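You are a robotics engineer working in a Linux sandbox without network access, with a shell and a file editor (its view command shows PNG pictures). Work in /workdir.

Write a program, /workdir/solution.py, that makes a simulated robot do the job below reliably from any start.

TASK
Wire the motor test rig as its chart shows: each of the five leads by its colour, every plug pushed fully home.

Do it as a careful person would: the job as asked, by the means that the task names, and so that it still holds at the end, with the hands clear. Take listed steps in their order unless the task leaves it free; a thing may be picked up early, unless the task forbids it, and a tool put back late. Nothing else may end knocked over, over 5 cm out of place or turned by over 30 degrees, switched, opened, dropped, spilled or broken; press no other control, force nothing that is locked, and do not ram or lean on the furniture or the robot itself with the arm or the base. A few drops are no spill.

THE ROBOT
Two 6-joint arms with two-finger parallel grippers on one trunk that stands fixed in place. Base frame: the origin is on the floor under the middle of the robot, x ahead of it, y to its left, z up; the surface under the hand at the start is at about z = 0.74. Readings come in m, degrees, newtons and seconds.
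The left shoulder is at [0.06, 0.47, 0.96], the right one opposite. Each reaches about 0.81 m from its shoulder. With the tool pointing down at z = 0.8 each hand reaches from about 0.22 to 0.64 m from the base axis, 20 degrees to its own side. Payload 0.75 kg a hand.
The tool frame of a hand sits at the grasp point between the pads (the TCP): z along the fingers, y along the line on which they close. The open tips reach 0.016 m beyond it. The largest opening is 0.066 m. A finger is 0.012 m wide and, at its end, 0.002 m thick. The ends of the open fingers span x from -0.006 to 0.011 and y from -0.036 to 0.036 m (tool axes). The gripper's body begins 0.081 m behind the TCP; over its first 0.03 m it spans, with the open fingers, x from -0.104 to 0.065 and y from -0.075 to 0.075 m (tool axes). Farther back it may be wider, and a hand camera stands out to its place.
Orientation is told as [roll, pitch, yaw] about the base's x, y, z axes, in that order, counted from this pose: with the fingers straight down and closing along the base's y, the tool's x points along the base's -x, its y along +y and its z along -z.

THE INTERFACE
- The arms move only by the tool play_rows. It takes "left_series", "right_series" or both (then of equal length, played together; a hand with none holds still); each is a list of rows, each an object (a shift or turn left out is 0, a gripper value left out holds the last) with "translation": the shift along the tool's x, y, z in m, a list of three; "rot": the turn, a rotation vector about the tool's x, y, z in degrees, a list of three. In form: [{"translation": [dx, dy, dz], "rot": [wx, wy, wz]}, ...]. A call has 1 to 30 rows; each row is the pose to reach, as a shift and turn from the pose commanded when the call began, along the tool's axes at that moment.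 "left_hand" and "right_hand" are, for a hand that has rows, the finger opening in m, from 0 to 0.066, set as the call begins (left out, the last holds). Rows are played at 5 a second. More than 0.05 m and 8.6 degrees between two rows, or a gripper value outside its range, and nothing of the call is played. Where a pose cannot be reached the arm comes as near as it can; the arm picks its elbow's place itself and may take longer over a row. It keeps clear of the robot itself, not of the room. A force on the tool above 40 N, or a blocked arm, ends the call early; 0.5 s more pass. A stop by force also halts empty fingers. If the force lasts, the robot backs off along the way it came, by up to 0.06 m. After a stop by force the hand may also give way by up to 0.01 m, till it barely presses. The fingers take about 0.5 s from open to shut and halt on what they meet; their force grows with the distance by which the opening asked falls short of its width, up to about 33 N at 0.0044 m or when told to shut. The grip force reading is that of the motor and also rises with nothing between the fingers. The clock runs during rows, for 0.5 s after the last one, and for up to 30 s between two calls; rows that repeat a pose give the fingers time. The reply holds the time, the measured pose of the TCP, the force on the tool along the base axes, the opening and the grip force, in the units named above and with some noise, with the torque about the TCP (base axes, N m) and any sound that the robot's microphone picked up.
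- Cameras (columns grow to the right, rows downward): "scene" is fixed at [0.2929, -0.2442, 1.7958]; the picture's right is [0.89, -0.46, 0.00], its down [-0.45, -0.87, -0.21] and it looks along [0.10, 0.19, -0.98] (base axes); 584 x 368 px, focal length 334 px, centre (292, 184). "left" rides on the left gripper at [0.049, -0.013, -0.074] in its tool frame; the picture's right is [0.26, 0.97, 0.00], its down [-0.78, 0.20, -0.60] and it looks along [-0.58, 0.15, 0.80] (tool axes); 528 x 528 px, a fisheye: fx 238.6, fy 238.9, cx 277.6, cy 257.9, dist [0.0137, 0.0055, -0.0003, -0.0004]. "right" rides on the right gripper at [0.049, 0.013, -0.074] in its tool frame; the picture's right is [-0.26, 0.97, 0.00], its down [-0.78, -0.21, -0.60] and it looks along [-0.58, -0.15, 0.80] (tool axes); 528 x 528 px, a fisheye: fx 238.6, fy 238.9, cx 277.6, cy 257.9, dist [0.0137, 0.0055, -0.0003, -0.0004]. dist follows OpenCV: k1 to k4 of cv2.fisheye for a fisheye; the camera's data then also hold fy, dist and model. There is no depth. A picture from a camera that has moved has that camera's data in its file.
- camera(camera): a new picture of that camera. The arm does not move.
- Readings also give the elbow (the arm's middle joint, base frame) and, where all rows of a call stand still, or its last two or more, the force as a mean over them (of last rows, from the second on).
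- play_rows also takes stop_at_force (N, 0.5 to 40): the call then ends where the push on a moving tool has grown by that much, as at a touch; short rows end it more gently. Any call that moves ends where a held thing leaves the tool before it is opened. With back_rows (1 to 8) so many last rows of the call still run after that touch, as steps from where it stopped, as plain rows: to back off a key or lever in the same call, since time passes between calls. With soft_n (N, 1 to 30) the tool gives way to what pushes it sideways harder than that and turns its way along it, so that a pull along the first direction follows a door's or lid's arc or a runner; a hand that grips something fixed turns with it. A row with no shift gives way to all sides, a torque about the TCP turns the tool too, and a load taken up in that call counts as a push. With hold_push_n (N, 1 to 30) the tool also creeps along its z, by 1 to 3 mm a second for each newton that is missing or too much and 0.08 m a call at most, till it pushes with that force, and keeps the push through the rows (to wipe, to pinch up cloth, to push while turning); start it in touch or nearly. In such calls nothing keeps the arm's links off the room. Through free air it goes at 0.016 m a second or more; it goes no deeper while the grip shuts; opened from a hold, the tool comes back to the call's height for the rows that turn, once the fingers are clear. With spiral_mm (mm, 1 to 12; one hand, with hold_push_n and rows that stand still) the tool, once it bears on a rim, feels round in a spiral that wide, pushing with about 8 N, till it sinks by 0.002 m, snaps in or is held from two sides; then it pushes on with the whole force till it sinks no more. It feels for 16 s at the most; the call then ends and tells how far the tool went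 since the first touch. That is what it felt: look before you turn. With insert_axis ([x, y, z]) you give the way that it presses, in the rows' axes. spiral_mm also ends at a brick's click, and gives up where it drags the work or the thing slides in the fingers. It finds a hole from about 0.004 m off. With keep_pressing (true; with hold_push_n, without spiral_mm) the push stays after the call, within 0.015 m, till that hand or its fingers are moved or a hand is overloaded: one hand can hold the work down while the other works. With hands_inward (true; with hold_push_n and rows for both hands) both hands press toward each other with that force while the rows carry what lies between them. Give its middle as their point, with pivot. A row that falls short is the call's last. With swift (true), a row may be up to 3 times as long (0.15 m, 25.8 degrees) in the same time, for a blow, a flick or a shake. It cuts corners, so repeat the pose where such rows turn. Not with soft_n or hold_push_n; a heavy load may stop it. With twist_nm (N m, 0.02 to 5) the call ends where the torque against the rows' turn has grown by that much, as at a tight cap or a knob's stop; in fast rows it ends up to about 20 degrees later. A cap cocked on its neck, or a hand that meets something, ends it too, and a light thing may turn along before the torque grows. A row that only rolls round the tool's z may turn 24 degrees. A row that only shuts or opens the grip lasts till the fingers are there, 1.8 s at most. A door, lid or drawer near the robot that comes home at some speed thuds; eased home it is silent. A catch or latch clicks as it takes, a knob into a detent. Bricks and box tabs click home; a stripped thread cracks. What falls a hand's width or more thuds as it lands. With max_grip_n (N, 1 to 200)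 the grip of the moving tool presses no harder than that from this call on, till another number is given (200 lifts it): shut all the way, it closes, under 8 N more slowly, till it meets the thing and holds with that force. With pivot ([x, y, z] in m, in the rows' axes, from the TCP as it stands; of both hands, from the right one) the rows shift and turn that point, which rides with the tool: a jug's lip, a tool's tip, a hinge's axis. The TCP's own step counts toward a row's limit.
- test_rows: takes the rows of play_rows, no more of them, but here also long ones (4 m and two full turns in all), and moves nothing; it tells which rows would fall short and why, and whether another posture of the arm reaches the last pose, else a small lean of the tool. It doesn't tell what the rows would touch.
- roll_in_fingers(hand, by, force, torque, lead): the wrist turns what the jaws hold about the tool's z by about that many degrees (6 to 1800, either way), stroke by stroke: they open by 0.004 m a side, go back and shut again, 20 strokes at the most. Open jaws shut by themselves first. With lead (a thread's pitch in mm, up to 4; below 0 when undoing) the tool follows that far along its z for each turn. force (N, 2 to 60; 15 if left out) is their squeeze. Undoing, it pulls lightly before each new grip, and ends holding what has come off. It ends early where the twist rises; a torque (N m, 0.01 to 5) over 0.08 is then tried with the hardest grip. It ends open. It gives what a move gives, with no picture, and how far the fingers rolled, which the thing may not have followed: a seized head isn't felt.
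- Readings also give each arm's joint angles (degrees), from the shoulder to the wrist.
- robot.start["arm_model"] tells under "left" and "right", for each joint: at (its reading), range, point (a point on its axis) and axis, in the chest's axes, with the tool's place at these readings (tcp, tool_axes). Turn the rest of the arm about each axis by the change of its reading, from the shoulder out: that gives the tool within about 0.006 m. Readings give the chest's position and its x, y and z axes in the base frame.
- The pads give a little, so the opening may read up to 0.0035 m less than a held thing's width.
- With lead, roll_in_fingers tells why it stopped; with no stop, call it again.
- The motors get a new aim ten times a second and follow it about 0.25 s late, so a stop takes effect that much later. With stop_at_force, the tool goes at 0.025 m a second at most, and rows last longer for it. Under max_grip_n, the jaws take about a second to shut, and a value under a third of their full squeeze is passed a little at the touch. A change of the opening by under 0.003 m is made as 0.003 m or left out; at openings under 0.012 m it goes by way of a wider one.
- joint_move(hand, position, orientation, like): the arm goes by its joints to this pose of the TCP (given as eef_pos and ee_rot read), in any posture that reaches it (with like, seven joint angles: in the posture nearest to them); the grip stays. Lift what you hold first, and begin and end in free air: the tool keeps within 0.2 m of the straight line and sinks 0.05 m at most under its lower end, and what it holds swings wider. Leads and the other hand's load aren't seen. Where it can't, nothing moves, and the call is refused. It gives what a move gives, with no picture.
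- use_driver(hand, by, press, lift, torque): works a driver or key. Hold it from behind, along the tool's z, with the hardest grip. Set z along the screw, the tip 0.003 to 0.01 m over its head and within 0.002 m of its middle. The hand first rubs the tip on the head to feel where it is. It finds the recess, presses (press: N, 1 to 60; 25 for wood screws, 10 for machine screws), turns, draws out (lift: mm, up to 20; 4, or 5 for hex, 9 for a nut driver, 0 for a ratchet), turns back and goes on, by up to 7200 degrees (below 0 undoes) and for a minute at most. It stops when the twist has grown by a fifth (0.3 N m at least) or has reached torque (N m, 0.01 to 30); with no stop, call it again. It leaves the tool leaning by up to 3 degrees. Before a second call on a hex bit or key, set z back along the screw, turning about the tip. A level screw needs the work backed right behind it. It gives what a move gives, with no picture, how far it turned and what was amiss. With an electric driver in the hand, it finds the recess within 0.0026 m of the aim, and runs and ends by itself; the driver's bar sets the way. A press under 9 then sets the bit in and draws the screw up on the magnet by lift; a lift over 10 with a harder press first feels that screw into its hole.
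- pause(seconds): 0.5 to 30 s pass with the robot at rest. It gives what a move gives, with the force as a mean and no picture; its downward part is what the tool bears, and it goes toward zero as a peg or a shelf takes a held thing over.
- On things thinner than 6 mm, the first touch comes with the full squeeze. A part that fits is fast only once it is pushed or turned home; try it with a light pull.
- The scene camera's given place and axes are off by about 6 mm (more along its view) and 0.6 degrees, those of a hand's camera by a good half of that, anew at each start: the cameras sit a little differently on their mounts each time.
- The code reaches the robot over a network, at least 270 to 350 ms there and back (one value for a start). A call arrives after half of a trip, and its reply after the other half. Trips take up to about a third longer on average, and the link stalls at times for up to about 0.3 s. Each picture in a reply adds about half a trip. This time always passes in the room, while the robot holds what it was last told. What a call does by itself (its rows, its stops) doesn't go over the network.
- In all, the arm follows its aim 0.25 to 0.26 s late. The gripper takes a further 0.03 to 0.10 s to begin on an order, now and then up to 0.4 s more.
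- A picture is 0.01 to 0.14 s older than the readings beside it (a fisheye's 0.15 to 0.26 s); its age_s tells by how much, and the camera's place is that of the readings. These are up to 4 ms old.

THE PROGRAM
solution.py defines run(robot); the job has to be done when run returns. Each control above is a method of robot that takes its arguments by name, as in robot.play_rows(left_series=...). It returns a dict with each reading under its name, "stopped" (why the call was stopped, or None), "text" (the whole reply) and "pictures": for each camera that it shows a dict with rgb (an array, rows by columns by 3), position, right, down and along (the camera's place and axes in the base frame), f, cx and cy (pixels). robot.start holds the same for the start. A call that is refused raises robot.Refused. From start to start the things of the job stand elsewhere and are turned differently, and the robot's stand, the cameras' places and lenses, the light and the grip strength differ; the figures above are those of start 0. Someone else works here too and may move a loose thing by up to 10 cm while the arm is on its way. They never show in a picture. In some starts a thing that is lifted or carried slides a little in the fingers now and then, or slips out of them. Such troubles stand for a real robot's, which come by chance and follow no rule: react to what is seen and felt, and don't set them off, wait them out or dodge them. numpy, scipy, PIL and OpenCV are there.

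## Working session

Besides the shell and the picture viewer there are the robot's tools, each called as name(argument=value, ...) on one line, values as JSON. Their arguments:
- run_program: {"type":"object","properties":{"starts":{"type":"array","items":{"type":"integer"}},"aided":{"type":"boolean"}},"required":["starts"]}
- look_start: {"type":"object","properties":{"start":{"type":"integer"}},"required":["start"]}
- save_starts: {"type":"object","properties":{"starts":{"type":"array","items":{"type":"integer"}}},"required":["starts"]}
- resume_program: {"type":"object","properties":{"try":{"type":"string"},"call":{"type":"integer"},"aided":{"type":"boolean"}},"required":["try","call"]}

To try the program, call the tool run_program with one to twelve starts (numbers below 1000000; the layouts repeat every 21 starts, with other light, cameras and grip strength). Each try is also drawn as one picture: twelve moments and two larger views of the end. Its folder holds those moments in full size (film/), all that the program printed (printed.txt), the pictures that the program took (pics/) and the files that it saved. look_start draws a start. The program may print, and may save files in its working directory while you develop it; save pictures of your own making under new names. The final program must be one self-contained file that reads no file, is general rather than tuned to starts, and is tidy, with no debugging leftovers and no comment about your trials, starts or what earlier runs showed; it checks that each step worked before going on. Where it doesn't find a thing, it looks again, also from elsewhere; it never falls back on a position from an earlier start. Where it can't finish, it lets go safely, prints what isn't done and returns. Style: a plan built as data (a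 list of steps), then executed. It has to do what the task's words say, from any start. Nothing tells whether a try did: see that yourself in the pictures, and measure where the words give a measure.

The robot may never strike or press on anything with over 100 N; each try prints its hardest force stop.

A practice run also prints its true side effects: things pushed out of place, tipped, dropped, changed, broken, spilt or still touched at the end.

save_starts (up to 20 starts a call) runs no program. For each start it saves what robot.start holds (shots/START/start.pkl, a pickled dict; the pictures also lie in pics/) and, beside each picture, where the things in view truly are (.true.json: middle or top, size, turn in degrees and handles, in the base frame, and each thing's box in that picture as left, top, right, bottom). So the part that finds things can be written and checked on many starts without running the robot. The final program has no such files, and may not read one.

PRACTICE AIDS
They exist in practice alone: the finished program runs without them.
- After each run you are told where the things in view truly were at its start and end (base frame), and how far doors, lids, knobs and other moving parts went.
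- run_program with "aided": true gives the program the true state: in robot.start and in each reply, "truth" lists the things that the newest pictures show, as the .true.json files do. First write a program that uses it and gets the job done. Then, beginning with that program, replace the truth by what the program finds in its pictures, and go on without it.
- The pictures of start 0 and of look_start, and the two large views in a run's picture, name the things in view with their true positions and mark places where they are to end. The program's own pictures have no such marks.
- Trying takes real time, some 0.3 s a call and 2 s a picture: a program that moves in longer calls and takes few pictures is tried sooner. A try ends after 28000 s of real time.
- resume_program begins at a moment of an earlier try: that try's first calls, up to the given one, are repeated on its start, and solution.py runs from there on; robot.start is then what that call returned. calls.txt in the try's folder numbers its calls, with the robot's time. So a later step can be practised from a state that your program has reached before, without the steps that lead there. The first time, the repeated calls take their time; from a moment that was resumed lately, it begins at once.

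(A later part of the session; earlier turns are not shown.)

View /workdir/v/l_a.png

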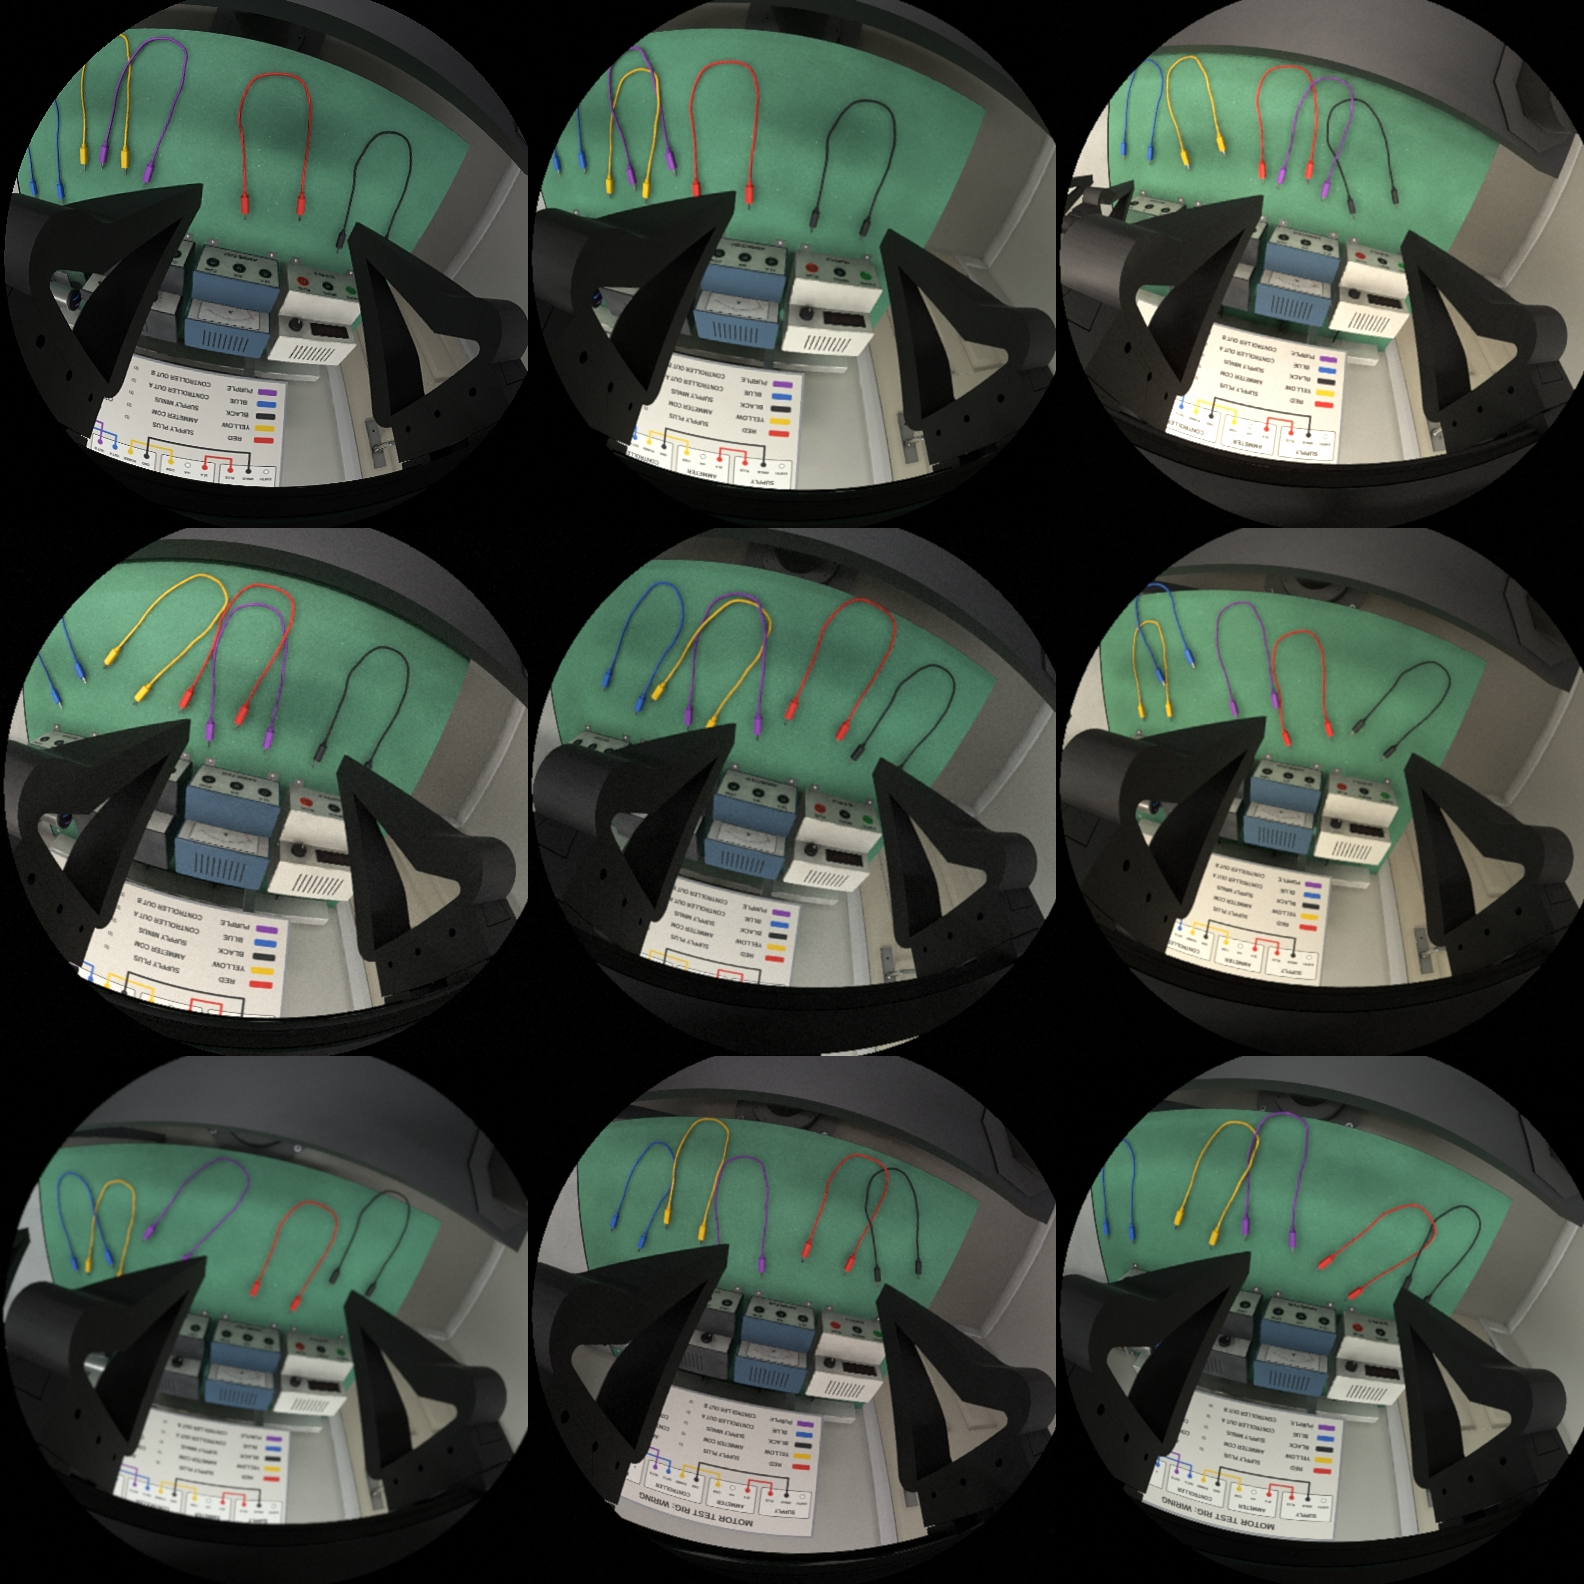

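View /workdir/v/s3.png

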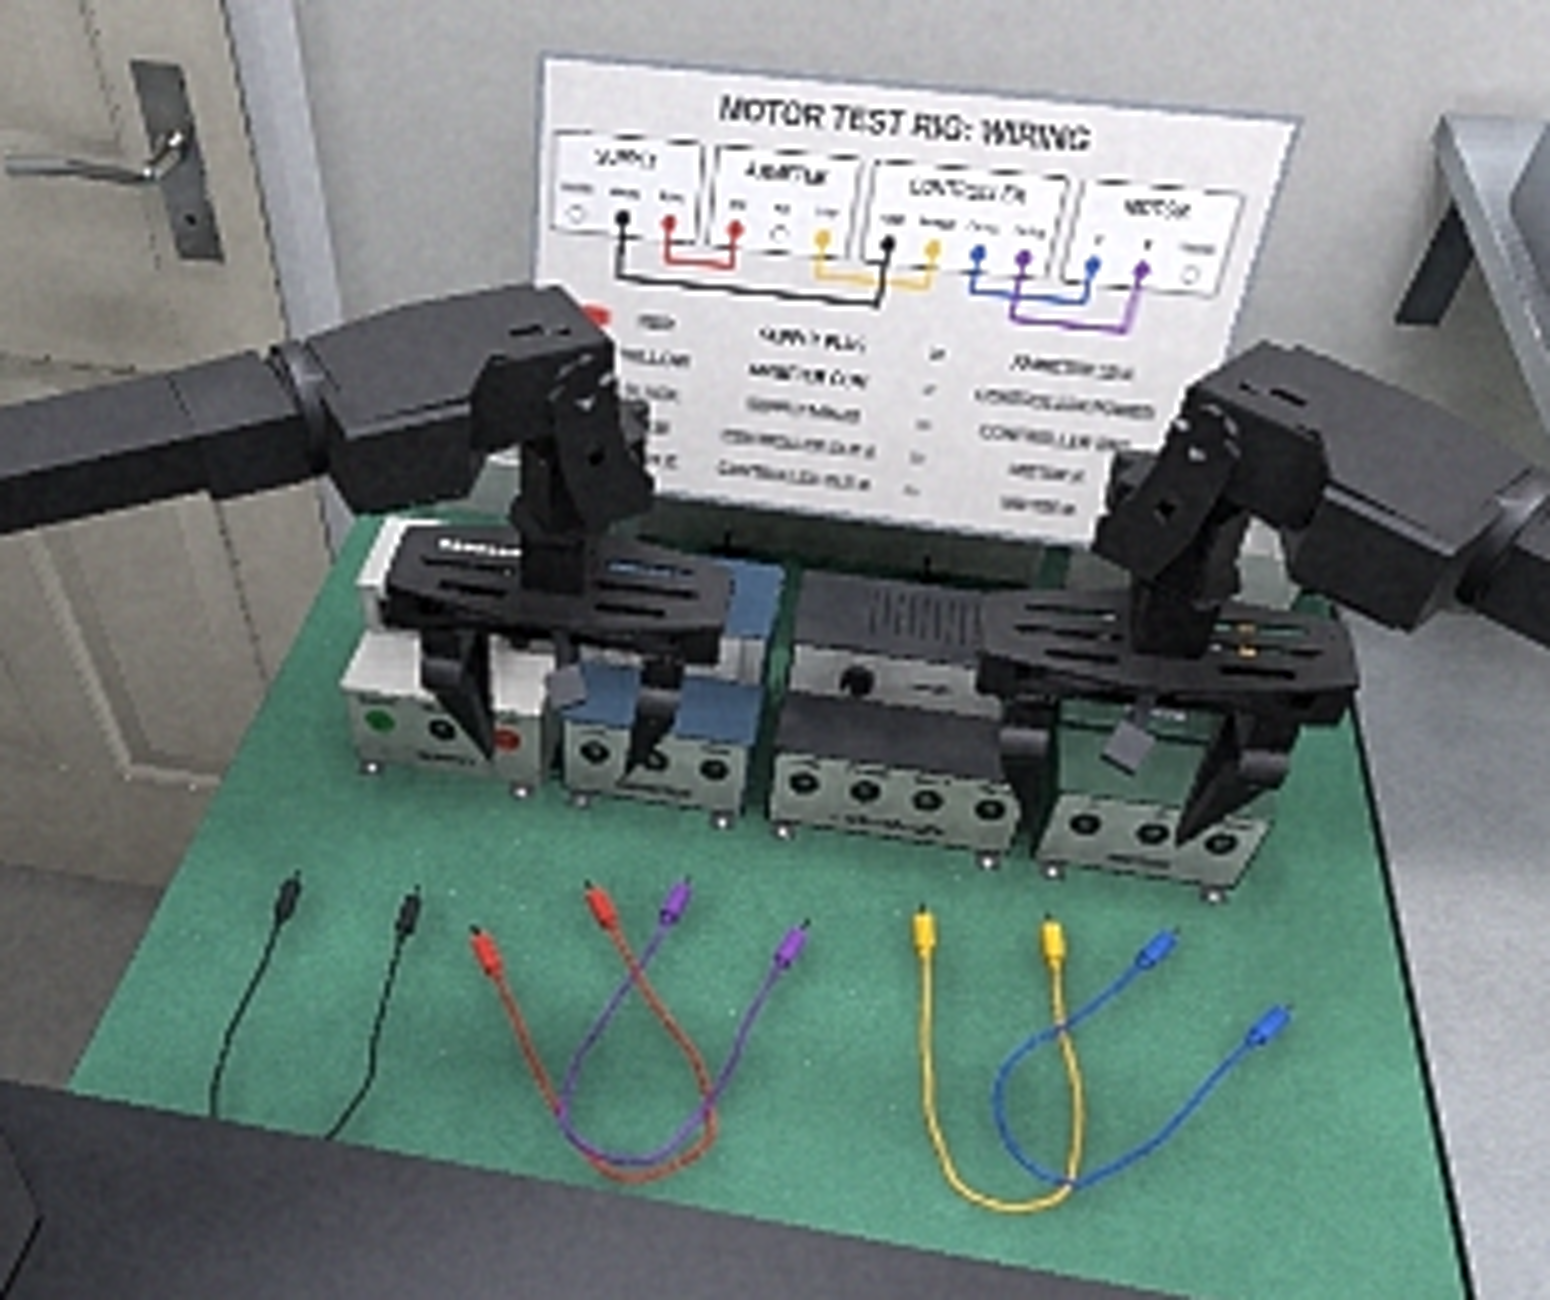

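```bash
mkdir -p /workdir/dev && cd /workdir && cat > solution.py <<'EOF'
import numpy as np, pickle, time, os, sys
from scipy.spatial.transform import Rotation as Rot
R0=np.diag([-1.,1,-1])
def rpy(r,p,y): return Rot.from_euler('xyz',[r,p,y],degrees=True).as_matrix()@R0
def run(robot):
    print(os.getcwd(), os.listdir('.'), sys.version, os.cpu_count())
    s=robot.start
    cmd={h:(np.array(s[h+'_eef_pos']),rpy(*s[h+'_ee_rot'])) for h in ('left','right')}
    log=[]
    def go(h,p,e,**kw):
        p=np.array(p,float);R=rpy(*e)
        p0,Ra=cmd[h]
        d=Ra.T@(p-p0); w=Rot.from_matrix(Ra.T@R).as_rotvec(degrees=True)
        n=int(max(2,np.ceil(np.linalg.norm(d)/0.03),np.ceil(np.linalg.norm(w)/6)))
        rows=[dict(translation=list(d*(i+1)/n),rot=list(w*(i+1)/n)) for i in range(n)]
        rows+=[rows[-1]]*2
        t=time.time()
        r=robot.play_rows(**{h+'_series':rows},**kw)
        cmd[h]=(p,R)
        print(h,'cmd',p,e,'got',r[h+'_eef_pos'],r[h+'_ee_rot'],r[h+'_contact_force'],r['stopped'],list(r.get('pictures',{})),round(time.time()-t,1))
        if len(log)==0: print(r['text']); print(r.keys())
        t=time.time()
        c=robot.camera(camera=h)
        if len(log)==0: print(c['text']); print(c.keys(), time.time()-t)
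        log.append((h,p,e,c))
        return r
    for p,e in [((0.40,0.15,0.92),(0,-15,0)),((0.42,0.15,0.85),(0,-30,0)),((0.47,0.20,0.81),(0,-30,0)),((0.47,0.10,0.81),(0,-30,0)),((0.47,0.02,0.81),(0,-40,0)),((0.42,0.25,0.82),(0,-40,-25)),((0.35,0.25,0.95),(0,0,0))]:
        go('left',p,e)
    for p,e in [((0.40,-0.15,0.92),(0,-15,0)),((0.42,-0.15,0.85),(0,-30,0)),((0.47,-0.20,0.81),(0,-30,0)),((0.47,-0.10,0.81),(0,-30,0)),((0.47,-0.02,0.81),(0,-40,0)),((0.42,-0.25,0.82),(0,-40,25)),((0.35,-0.25,0.95),(0,0,0))]:
        go('right',p,e)
    pickle.dump(log,open('log.pkl','wb'))
EOF
```

```text
(no output)
```

run_program(starts=[0], aided=true)

```text
start 0: the program ran to its end; ended at 37 s after 28 calls; force stops 0; side effects: none; picture: runs/002_start0/film.png
truly, at the start (base frame, m): red test lead middle [0.371, 0.125, 0.742]; red test plug middle [0.494, 0.167, 0.746], turned 89.0 degrees; red test plug middle [0.492, 0.079, 0.746], turned 89.0 degrees; yellow test lead middle [0.277, -0.172, 0.743]; yellow test plug middle [0.39, -0.125, 0.746], turned 87.0 degrees; yellow test plug middle [0.406, -0.212, 0.746], turned 92.0 degrees; black test lead middle [0.333, 0.279, 0.742]; black test plug middle [0.461, 0.262, 0.746], turned 63.0 degrees; black test plug middle [0.421, 0.184, 0.746], turned 63.0 degrees; blue test lead middle [0.266, -0.186, 0.744]; blue test plug middle [0.395, -0.177, 0.746], turned 77.0 degrees; blue test plug middle [0.371, -0.261, 0.746], turned 77.0 degrees; purple test lead middle [0.365, -0.097, 0.742]; purple test plug middle [0.482, -0.146, 0.746], turned 86.0 degrees
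truly, at the end (base frame, m): red test lead middle [0.371, 0.125, 0.742]; red test plug middle [0.494, 0.167, 0.746], turned 89.0 degrees; red test plug middle [0.492, 0.079, 0.746], turned 89.0 degrees; yellow test lead middle [0.277, -0.172, 0.743]; yellow test plug middle [0.39, -0.125, 0.746], turned 87.0 degrees; yellow test plug middle [0.406, -0.212, 0.746], turned 92.0 degrees; black test lead middle [0.333, 0.279, 0.742]; black test plug middle [0.461, 0.262, 0.746], turned 63.0 degrees; black test plug middle [0.421, 0.184, 0.746], turned 63.0 degrees; blue test lead middle [0.266, -0.186, 0.744]; blue test plug middle [0.395, -0.177, 0.746], turned 77.0 degrees; blue test plug middle [0.371, -0.261, 0.746], turned 77.0 degrees; purple test lead middle [0.365, -0.097, 0.742]; purple test plug middle [0.492, -0.059, 0.746], turned 88.0 degrees; purple test plug middle [0.482, -0.146, 0.746], turned 86.0 degrees
 -0.4, 0.1]
right_mean force: [-0.78, -0.44, -0.28]
right_wrist_torque: [-0.02, -0.02, -0.01]
right_opening: 0.066
right_finger_force: 0.0
right_joint angles: [50.1, 6.9, 0.0, 72.6, 0.1, 101.4, 49.9]
right_elbow: [0.121, -0.397, 1.251]
left joints allow a turn about the tool's z of: [220.0, -120.0]
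chest position: [-0.0, -0.0001, 0.9599]
chest axes: [[1.0, 0.0, 0.0], [0.0, 1.0, 0.0], [0.0, 0.0, 1.0]]
dict_keys(['stopped', 'text', 'clock', 'left_eef_pos', 'left_ee_rot', 'left_contact_force', 'left_mean force', 'left_wrist_torque', 'left_opening', 'left_finger_force', 'left_joint angles', 'left_elbow', 'right_eef_pos', 'right_ee_rot', 'right_contact_force', 'right_mean force', 'right_wrist_torque', 'right_opening', 'right_finger_force', 'right_joint angles', 'right_elbow', "left joints allow a turn about the tool's z of", 'chest position', 'chest axes', 'truth', 'pictures'])
taken
dict_keys(['stopped', 'text', 'taken', 'truth', 'pictures']) 1.8328685760498047
left cmd [0.42 0.15 0.85] (0, -30, 0) got [0.4221, 0.1474, 0.856] [-0.7, -30.2, 0.5] [0.4, -0.1, 1.8] None [] 1.1
left cmd [0.47 0.2  0.81] (0, -30, 0) got [0.471, 0.1959, 0.8157] [-0.9, -30.1, 0.8] [0.2, -0.2, 1.8] None [] 1.2
left cmd [0.47 0.1  0.81] (0, -30, 0) got [0.4701, 0.0999, 0.8118] [-0.4, -29.8, 0.2] [-2.7, 4.2, 1.5] None [] 1.4
left cmd [0.47 0.02 0.81] (0, -40, 0) got [0.4693, 0.0201, 0.8121] [-0.2, -39.7, 0.1] [-1.8, 5.4, 1.2] None [] 1.3
left cmd [0.42 0.25 0.82] (0, -40, -25) got [0.4194, 0.2468, 0.8163] [-0.5, -39.5, -24.7] [2.0, -3.5, -3.8] None [] 1.8
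left cmd [0.35 0.25 0.95] (0, 0, 0) got [0.4109, 0.251, 0.8233] [-0.5, -35.6, -23.0] [0.7, -1.1, -1.0] None [] 0.9
right cmd [ 0.4  -0.15  0.92] (0, -15, 0) got [0.4005, -0.1475, 0.9249] [0.4, -15.3, 0.1] [0.1, 0.3, 2.2] None [] 1.8
right cmd [ 0.42 -0.15  0.85] (0, -30, 0) got [0.4242, -0.1472, 0.8556] [0.8, -30.4, -1.0] [0.0, 0.5, 0.4] None [] 1.2
right cmd [ 0.47 -0.2   0.81] (0, -30, 0) got [0.4722, -0.1971, 0.8162] [0.8, -30.4, -1.0] [0.4, -0.3, 1.7] None [] 1.7
right cmd [ 0.47 -0.1   0.81] (0, -30, 0) got [0.4691, -0.0989, 0.811] [0.1, -30.0, -0.3] [-3.5, -4.2, 0.7] None [] 1.6
right cmd [ 0.47 -0.02  0.81] (0, -40, 0) got [0.4695, -0.0196, 0.812] [0.0, -39.7, -0.1] [-2.7, -4.1, 0.9] None [] 1.3
right cmd [ 0.42 -0.25  0.82] (0, -40, 25) got [0.4196, -0.2467, 0.8164] [0.0, -39.7, 25.0] [2.4, 4.0, -2.8] None [] 1.8
right cmd [ 0.35 -0.25  0.95] (0, 0, 0) got [0.4098, -0.252, 0.8236] [0.3, -35.5, 23.0] [0.1, 1.1, -1.3] None [] 1.0
```

```bash
cd /workdir; ls -R runs | head -70; head -c 2500 runs/002_start0/printed.txt; cat runs/002_start0/calls.txt | cut -c1-300 | tail -18
```

```text
runs:
002_start0

runs/002_start0:
calls.txt
film
film.png
log.pkl
pics
printed.txt
solution.py

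runs/002_start0/film:
00_0s.png
01_5s.png
02_5s.png
03_12s.png
04_18s.png
05_18s.png
06_23s.png
07_23s.png
08_28s.png
09_34s.png
10_34s.png
11_37s.png

runs/002_start0/pics:
000_left.json
000_left.png
000_right.json
000_right.png
000_scene.json
000_scene.png
002_left.json
002_left.png
004_left.json
004_left.png
007_left.json
007_left.png
009_left.json
009_left.png
012_left.json
012_left.png
014_left.json
014_left.png
017_left.json
017_left.png
019_right.json
019_right.png
022_right.json
022_right.png
024_right.json
024_right.png
027_right.json
027_right.png
029_right.json
029_right.png
032_right.json
032_right.png
034_right.json
034_right.png
/workdir/runs/002_start0 ['.link', 'solution.py', 'printed.txt', 'pics'] 3.13.15 (main, Aug  5 2026, 12:25:43) [GCC 15.3.0] 2
left cmd [0.4  0.15 0.92] (0, -15, 0) got [0.3997, 0.1491, 0.9262] [-0.8, -14.9, 0.3] [0.0, -0.4, 1.4] None [] 1.4
clock: 2.5
left_eef_pos: [0.3997, 0.1491, 0.9262]
left_ee_rot: [-0.8, -14.9, 0.3]
left_contact_force: [0.0, -0.4, 1.4]
left_mean force: [0.06, -0.19, 1.34]
left_wrist_torque: [0.07, 0.1, 0.06]
left_opening: 0.066
left_finger_force: 0.0
left_joint angles: [47.8, 18.1, 0.0, 93.0, -12.3, 59.0, 53.5]
left_elbow: [0.1601, 0.359, 1.2273]
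right_eef_pos: [0.3079, -0.173, 1.1056]
right_ee_rot: [-0.6, 0.6, 0.2]
right_contact_force: [-1.2, -0.4, 0.1]
right_mean force: [-0.78, -0.44, -0.28]
right_wrist_torque: [-0.02, -0.02, -0.01]
right_opening: 0.066
right_finger_force: 0.0
right_joint angles: [50.1, 6.9, 0.0, 72.6, 0.1, 101.4, 49.9]
right_elbow: [0.121, -0.397, 1.251]
left joints allow a turn about the tool's z of: [220.0, -120.0]
chest position: [-0.0, -0.0001, 0.9599]
chest axes: [[1.0, 0.0, 0.0], [0.0, 1.0, 0.0], [0.0, 0.0, 1.0]]
dict_keys(['stopped', 'text', 'clock', 'left_eef_pos', 'left_ee_rot', 'left_contact_force', 'left_mean force', 'left_wrist_torque', 'left_opening', 'left_finger_force', 'left_joint angles', 'left_elbow', 'right_eef_pos', 'right_ee_rot', 'right_contact_force', 'right_mean force', 'right_wrist_torque', 'right_opening', 'right_finger_force', 'right_joint angles', 'right_elbow', "left joints allow a turn about the tool's z of", 'chest position', 'chest axes', 'truth', 'pictures'])
taken
dict_keys(['stopped', 'text', 'taken', 'truth', 'pictures']) 1.8328685760498047
left cmd [0.42 0.15 0.85] (0, -30, 0) got [0.4221, 0.1474, 0.856] [-0.7, -30.2, 0.5] [0.4, -0.1, 1.8] None [] 1.1
left cmd [0.47 0.2  0.81] (0, -30, 0) got [0.471, 0.1959, 0.8157] [-0.9, -30.1, 0.8] [0.2, -0.2, 1.8] None [] 1.2
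left cmd [0.47 0.1  0.81] (0, -30, 0) got [0.4701, 0.0999, 0.8118] [-0.4, -29.8, 0.2] [-2.7, 4.2, 1.5] None [] 1.4
left cmd [0.47 0.02 0.81] (0, -40, 0) got [0.4693, 0.0201, 0.8121] [-0.2, -39.7, 0.1] [-1.8, 5.4, 1.2] None [] 1.3
left cmd [0.42 0.25 0.82] (0, -40, -25) got [0.4194, 0.2468, 0.8163] [-0.5, -39.5, -24.7] [2.0, -3.5, -3.8] None [] 1.8
left cmd [0.35 0.25 0.95] (0, 0, 0) got [0.4109, 0.251, 0.8233] [-0.5, -35.6, -23.0] [0.7, -1.1, -1.0] None [] 0.9
right cmd [ 0.4  -0.15  0.92] (0, -15, 0) got [0.4005, -0.1475, 0.9249] [0.4, -15.3, 0.1] [0.1, 0.3, 2.2] None [] 1.8
right cmd [ 0.42 -0.15  0.85] (0, -30, 0) go11 15.8 s play_rows
12 16.1 s camera
13 17.6 s play_rows
14 17.9 s camera
15 20.8 s play_rows
16 21.1 s camera
17 23.1 s play_rows
18 23.5 s camera
19 25.6 s play_rows
20 26.1 s camera
21 28.3 s play_rows
22 28.8 s camera
23 30.8 s play_rows
24 31.1 s camera
25 34.1 s play_rows
26 34.5 s camera
27 35.9 s play_rows
28 36.3 s camera
```

```bash
cd /workdir; python3 -c "
import cv2,numpy as np,glob
fs=sorted(glob.glob('runs/002_start0/pics/*_left.png'))[1:7]
ims=[cv2.imread(f) for f in fs]
cv2.imwrite('v/a.png',np.vstack([np.hstack(ims[r*3:r*3+3]) for r in range(2)]))
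fs=sorted(glob.glob('runs/002_start0/pics/*_right.png'))[1:7]
ims=[cv2.imread(f) for f in fs]
cv2.imwrite('v/b.png',np.vstack([np.hstack(ims[r*3:r*3+3]) for r in range(2)]))
im=cv2.imread('runs/002_start0/pics/009_left.png')
cv2.imwrite('v/c.png',cv2.resize(im[130:400,100:480],None,fx=4,fy=4,interpolation=cv2.INTER_CUBIC))
"
```

```text
(no output)
```

View /workdir/v/a.png

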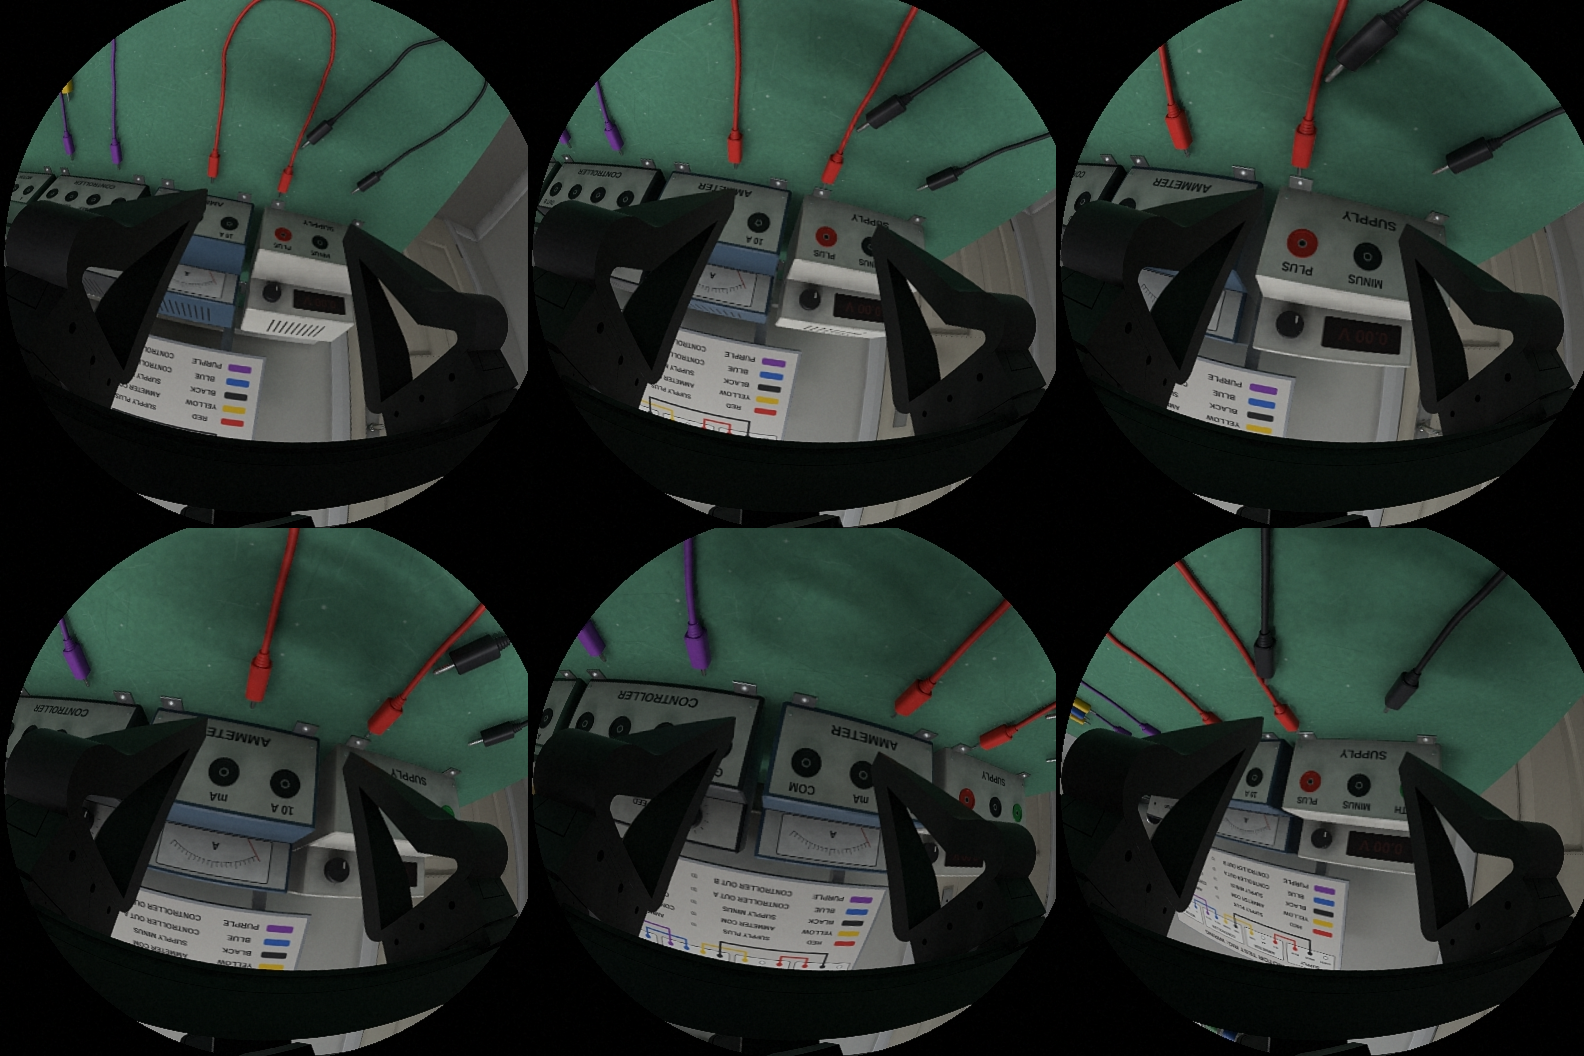

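View /workdir/v/b.png

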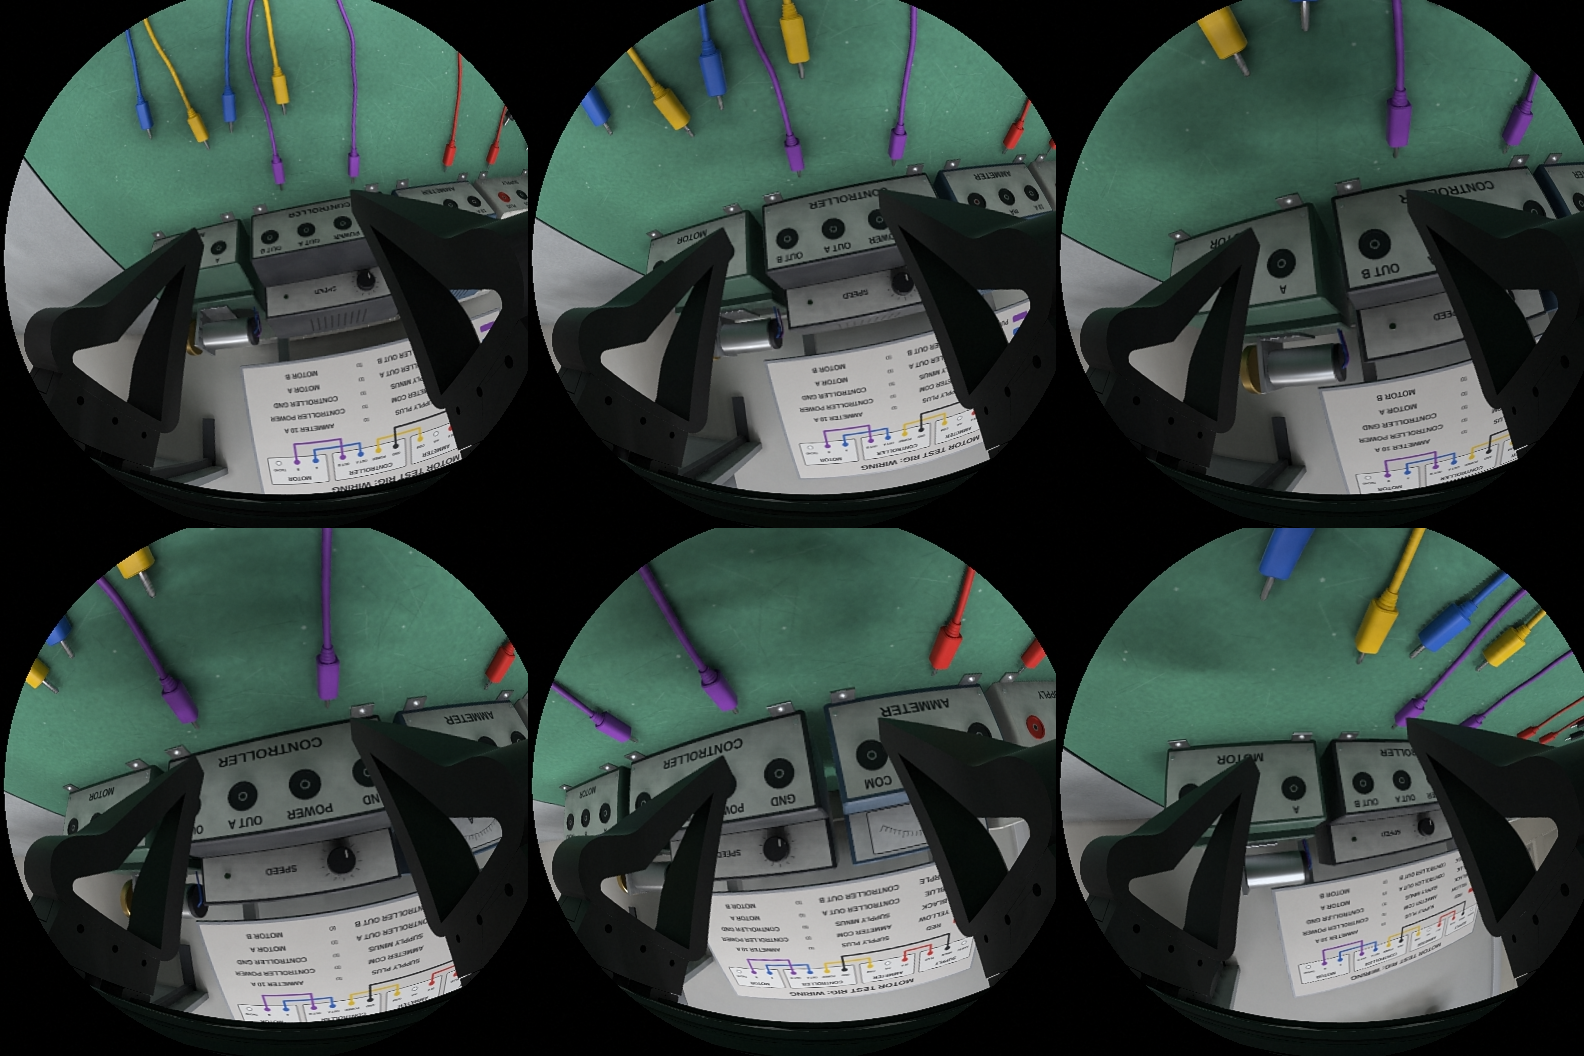

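View /workdir/v/c.png

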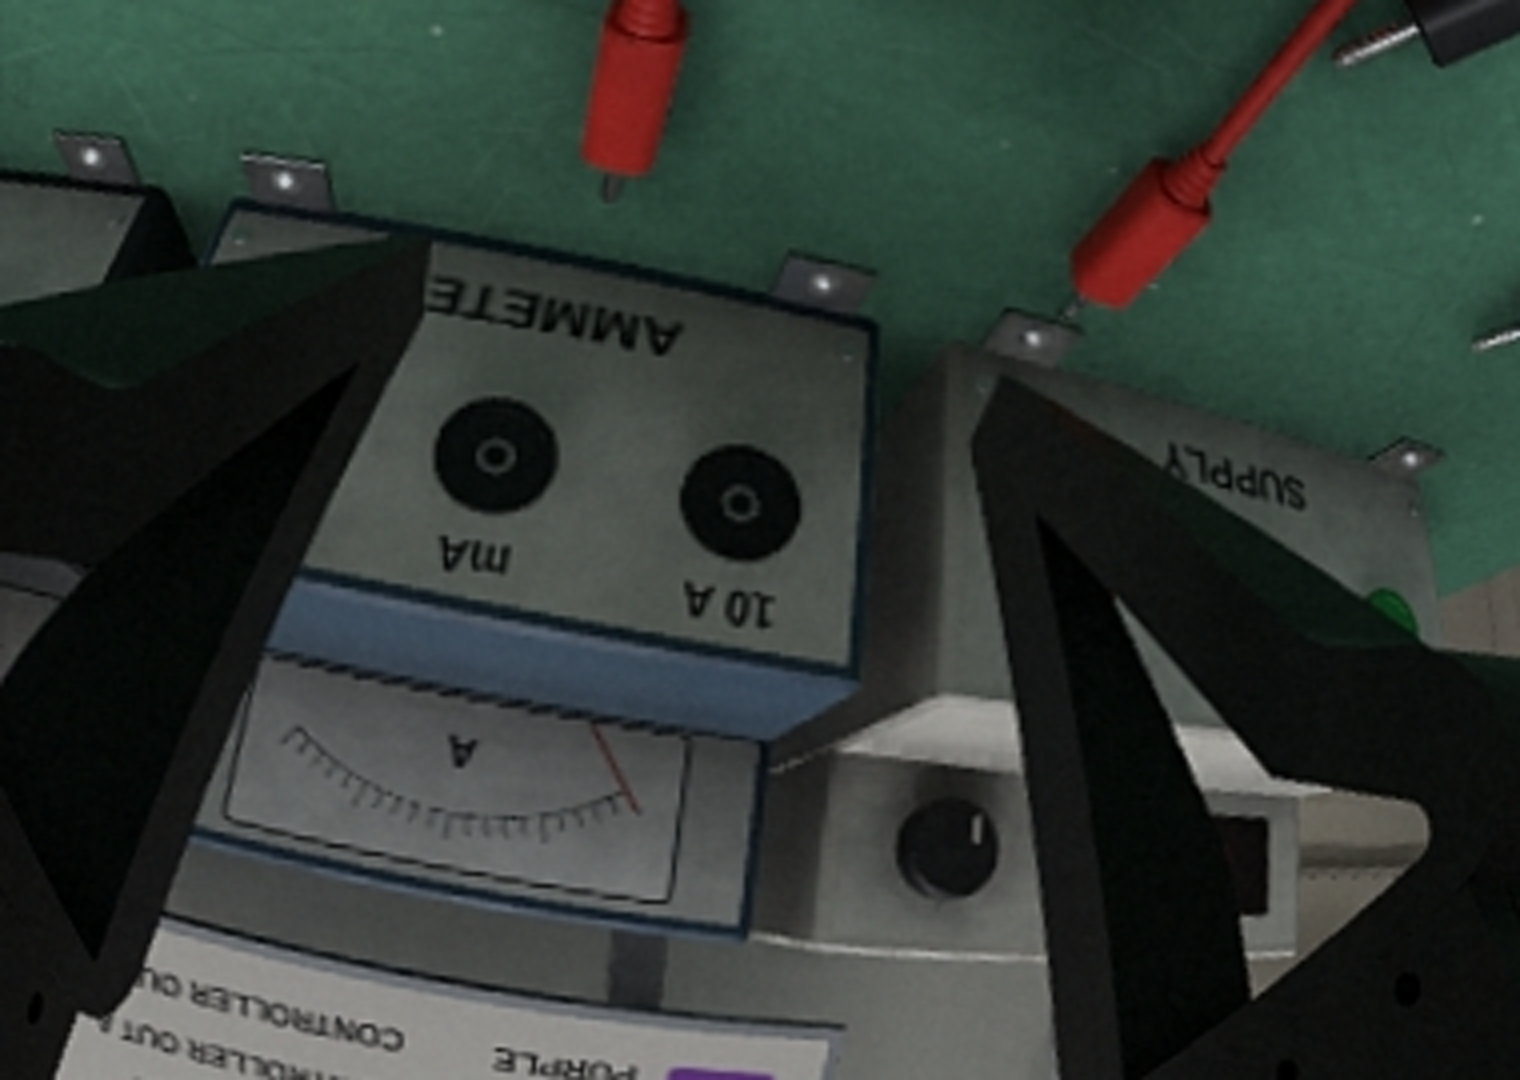

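```bash
cd /workdir; cat > dev/lib.py <<'EOF'
import numpy as np, cv2, json, pickle, glob
from scipy.spatial.transform import Rotation as Rot
from scipy.optimize import least_squares
np.set_printoptions(precision=4,suppress=True,linewidth=180)
R0=np.diag([-1.,1,-1])
def rpy(r,p,y): return Rot.from_euler('xyz',[r,p,y],degrees=True).as_matrix()@R0
def to_rpy(R): return Rot.from_matrix(R@R0).as_euler('xyz',degrees=True)
class Cam:
    def __init__(s,d,rgb=None):
        s.d=d; s.p=np.array(d['position'],float)
        M=np.array([d['right'],d['down'],d['along']],float).T
        u,_,vt=np.linalg.svd(M); s.R=u@vt
        s.f=np.array([d['f'],d.get('fy',d['f'])]); s.c=np.array([d['cx'],d['cy']])
        s.k=np.array(d['dist']) if 'dist' in d else None
        s.rgb=d.get('rgb',rgb)
    def moved(s,x):
        import copy
        c=copy.copy(s); c.p=s.p+x[:3]; c.R=Rot.from_rotvec(x[3:6]).as_matrix()@s.R; return c
    def proj(s,P):
        q=(np.asarray(P,float)-s.p)@s.R
        if s.k is None: return q[...,:2]/q[...,2:]*s.f+s.c
        r=np.hypot(q[...,0],q[...,1])+1e-12; t=np.arctan2(r,q[...,2]); t2=t*t; k=s.k
        td=t*(1+t2*(k[0]+t2*(k[1]+t2*(k[2]+t2*k[3]))))
        return q[...,:2]*(td/r)[...,None]*s.f+s.c
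    def ray(s,uv):
        m=(np.asarray(uv,float)-s.c)/s.f
        if s.k is None: d=np.concatenate([m,np.ones_like(m[...,:1])],-1); d/=np.linalg.norm(d,axis=-1,keepdims=True); return d@s.R.T
        td=np.hypot(m[...,0],m[...,1])+1e-12; t=td.copy(); k=s.k
        for _ in range(8):
            t2=t*t; t=td/(1+t2*(k[0]+t2*(k[1]+t2*(k[2]+t2*k[3]))))
        d=np.concatenate([m*(np.sin(t)/td)[...,None],np.cos(t)[...,None]],-1)
        return d@s.R.T
    def hit(s,uv,z):
        d=s.ray(uv); return s.p+d*((z-s.p[2])/d[...,2:])
    def warp(s,P):
        uv=s.proj(P).astype(np.float32)
        return cv2.remap(s.rgb,uv[...,0],uv[...,1],cv2.INTER_CUBIC)
def load(f):
    f=f.replace('.png','')
    return Cam(json.load(open(f+'.json')),cv2.imread(f+'.png')[...,::-1].copy())
def save(n,im): cv2.imwrite('/workdir/v/'+n+'.png',np.ascontiguousarray(im[...,::-1] if im.ndim==3 else im))
def grid(ims,n):
    ims=list(ims)
    while len(ims)%n: ims.append(np.zeros_like(ims[0]))
    return np.vstack([np.hstack(ims[i:i+n]) for i in range(0,len(ims),n)])
EOF
python3 -c "
import sys; sys.path.insert(0,'dev')
from lib import *
log=pickle.load(open('runs/002_start0/log.pkl','rb'))
print(log[2][3]['truth'])
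print(log[2][3]['text'], log[2][3]['taken'])
# top view orthophotos from scene cameras
ims=[]
for i in [0,3,7,8,11,12,13,14,15,16]:
    c=load(f'shots/{i}/pics/000_scene')
    X,Y=np.meshgrid(np.arange(0.70,0.45,-0.001),np.arange(0.4,-0.4,-0.001),indexing='ij')
    im=c.warp(np.stack([X,Y,X*0+0.74],-1))
    for x in (0.5,0.55,0.6): cv2.line(im,(0,int((0.7-x)*1000)),(10,int((0.7-x)*1000)),(255,255,0),1)
    cv2.line(im,(400,240),(400,250),(255,255,0),1)
    ims.append(im)
save('a',grid(ims,2))
"
```

```text
[{'name': 'red test lead', 'centre': [0.371, 0.125, 0.742], 'corners': [[0.304, 0.16, 0.742], [0.303, 0.093, 0.742], [0.469, 0.079, 0.746], [0.471, 0.167, 0.746]], 'top_z': 0.746}, {'name': 'red test plug', 'centre': [0.494, 0.167, 0.746], 'size': [0.012, 0.012, 0.05], 'yaw': 89.0, 'tilt': 90, 'foot_top_z': [0.74, 0.752]}, {'name': 'red test plug', 'centre': [0.492, 0.079, 0.746], 'size': [0.012, 0.012, 0.05], 'yaw': 89.0, 'tilt': 90, 'foot_top_z': [0.74, 0.752]}, {'name': 'yellow test lead', 'centre': [0.277, -0.172, 0.743], 'corners': [[0.2, -0.146, 0.742], [0.213, -0.206, 0.742], [0.383, -0.213, 0.746], [0.367, -0.124, 0.746]], 'top_z': 0.746}, {'name': 'yellow test plug', 'centre': [0.39, -0.125, 0.746], 'size': [0.012, 0.012, 0.05], 'yaw': 87.0, 'tilt': 90, 'foot_top_z': [0.74, 0.752]}, {'name': 'yellow test plug', 'centre': [0.406, -0.212, 0.746], 'size': [0.012, 0.012, 0.05], 'yaw': 92.0, 'tilt': 90, 'foot_top_z': [0.74, 0.752]}, {'name': 'black test lead', 'centre': [0.333, 0.279, 0.742], 'corners': [[0.258, 0.285, 0.742], [0.401, 0.195, 0.746], [0.441, 0.273, 0.746], [0.279, 0.335, 0.742]], 'top_z': 0.746}, {'name': 'black test plug', 'centre': [0.461, 0.262, 0.746], 'size': [0.012, 0.012, 0.05], 'yaw': 63.0, 'tilt': 90, 'foot_top_z': [0.74, 0.752]}, {'name':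 'black test plug', 'centre': [0.421, 0.184, 0.746], 'size': [0.012, 0.012, 0.05], 'yaw': 63.0, 'tilt': 90, 'foot_top_z': [0.74, 0.752]}, {'name': 'blue test lead', 'centre': [0.266, -0.186, 0.744], 'corners': [[0.188, -0.195, 0.743], [0.349, -0.255, 0.746], [0.373, -0.171, 0.746], [0.216, -0.136, 0.747]], 'top_z': 0.747}, {'name': 'blue test plug', 'centre': [0.395, -0.177, 0.746], 'size': [0.012, 0.012, 0.05], 'yaw': 77.0, 'tilt': 90, 'foot_top_z': [0.74, 0.752]}, {'name': 'blue test plug', 'centre': [0.371, -0.261, 0.746], 'size': [0.012, 0.012, 0.05], 'yaw': 77.0, 'tilt': 90, 'foot_top_z': [0.74, 0.752]}, {'name': 'purple test lead', 'centre': [0.365, -0.097, 0.742], 'corners': [[0.291, -0.123, 0.742], [0.459, -0.145, 0.746], [0.469, -0.058, 0.746], [0.297, -0.063, 0.742]], 'top_z': 0.746}, {'name': 'purple test plug', 'centre': [0.492, -0.059, 0.746], 'size': [0.012, 0.012, 0.05], 'yaw': 88.0, 'tilt': 90, 'foot_top_z': [0.74, 0.752]}, {'name': 'purple test plug', 'centre': [0.482, -0.146, 0.746], 'size': [0.012, 0.012, 0.05], 'yaw': 86.0, 'tilt': 90, 'foot_top_z': [0.74, 0.752]}]
taken 
```

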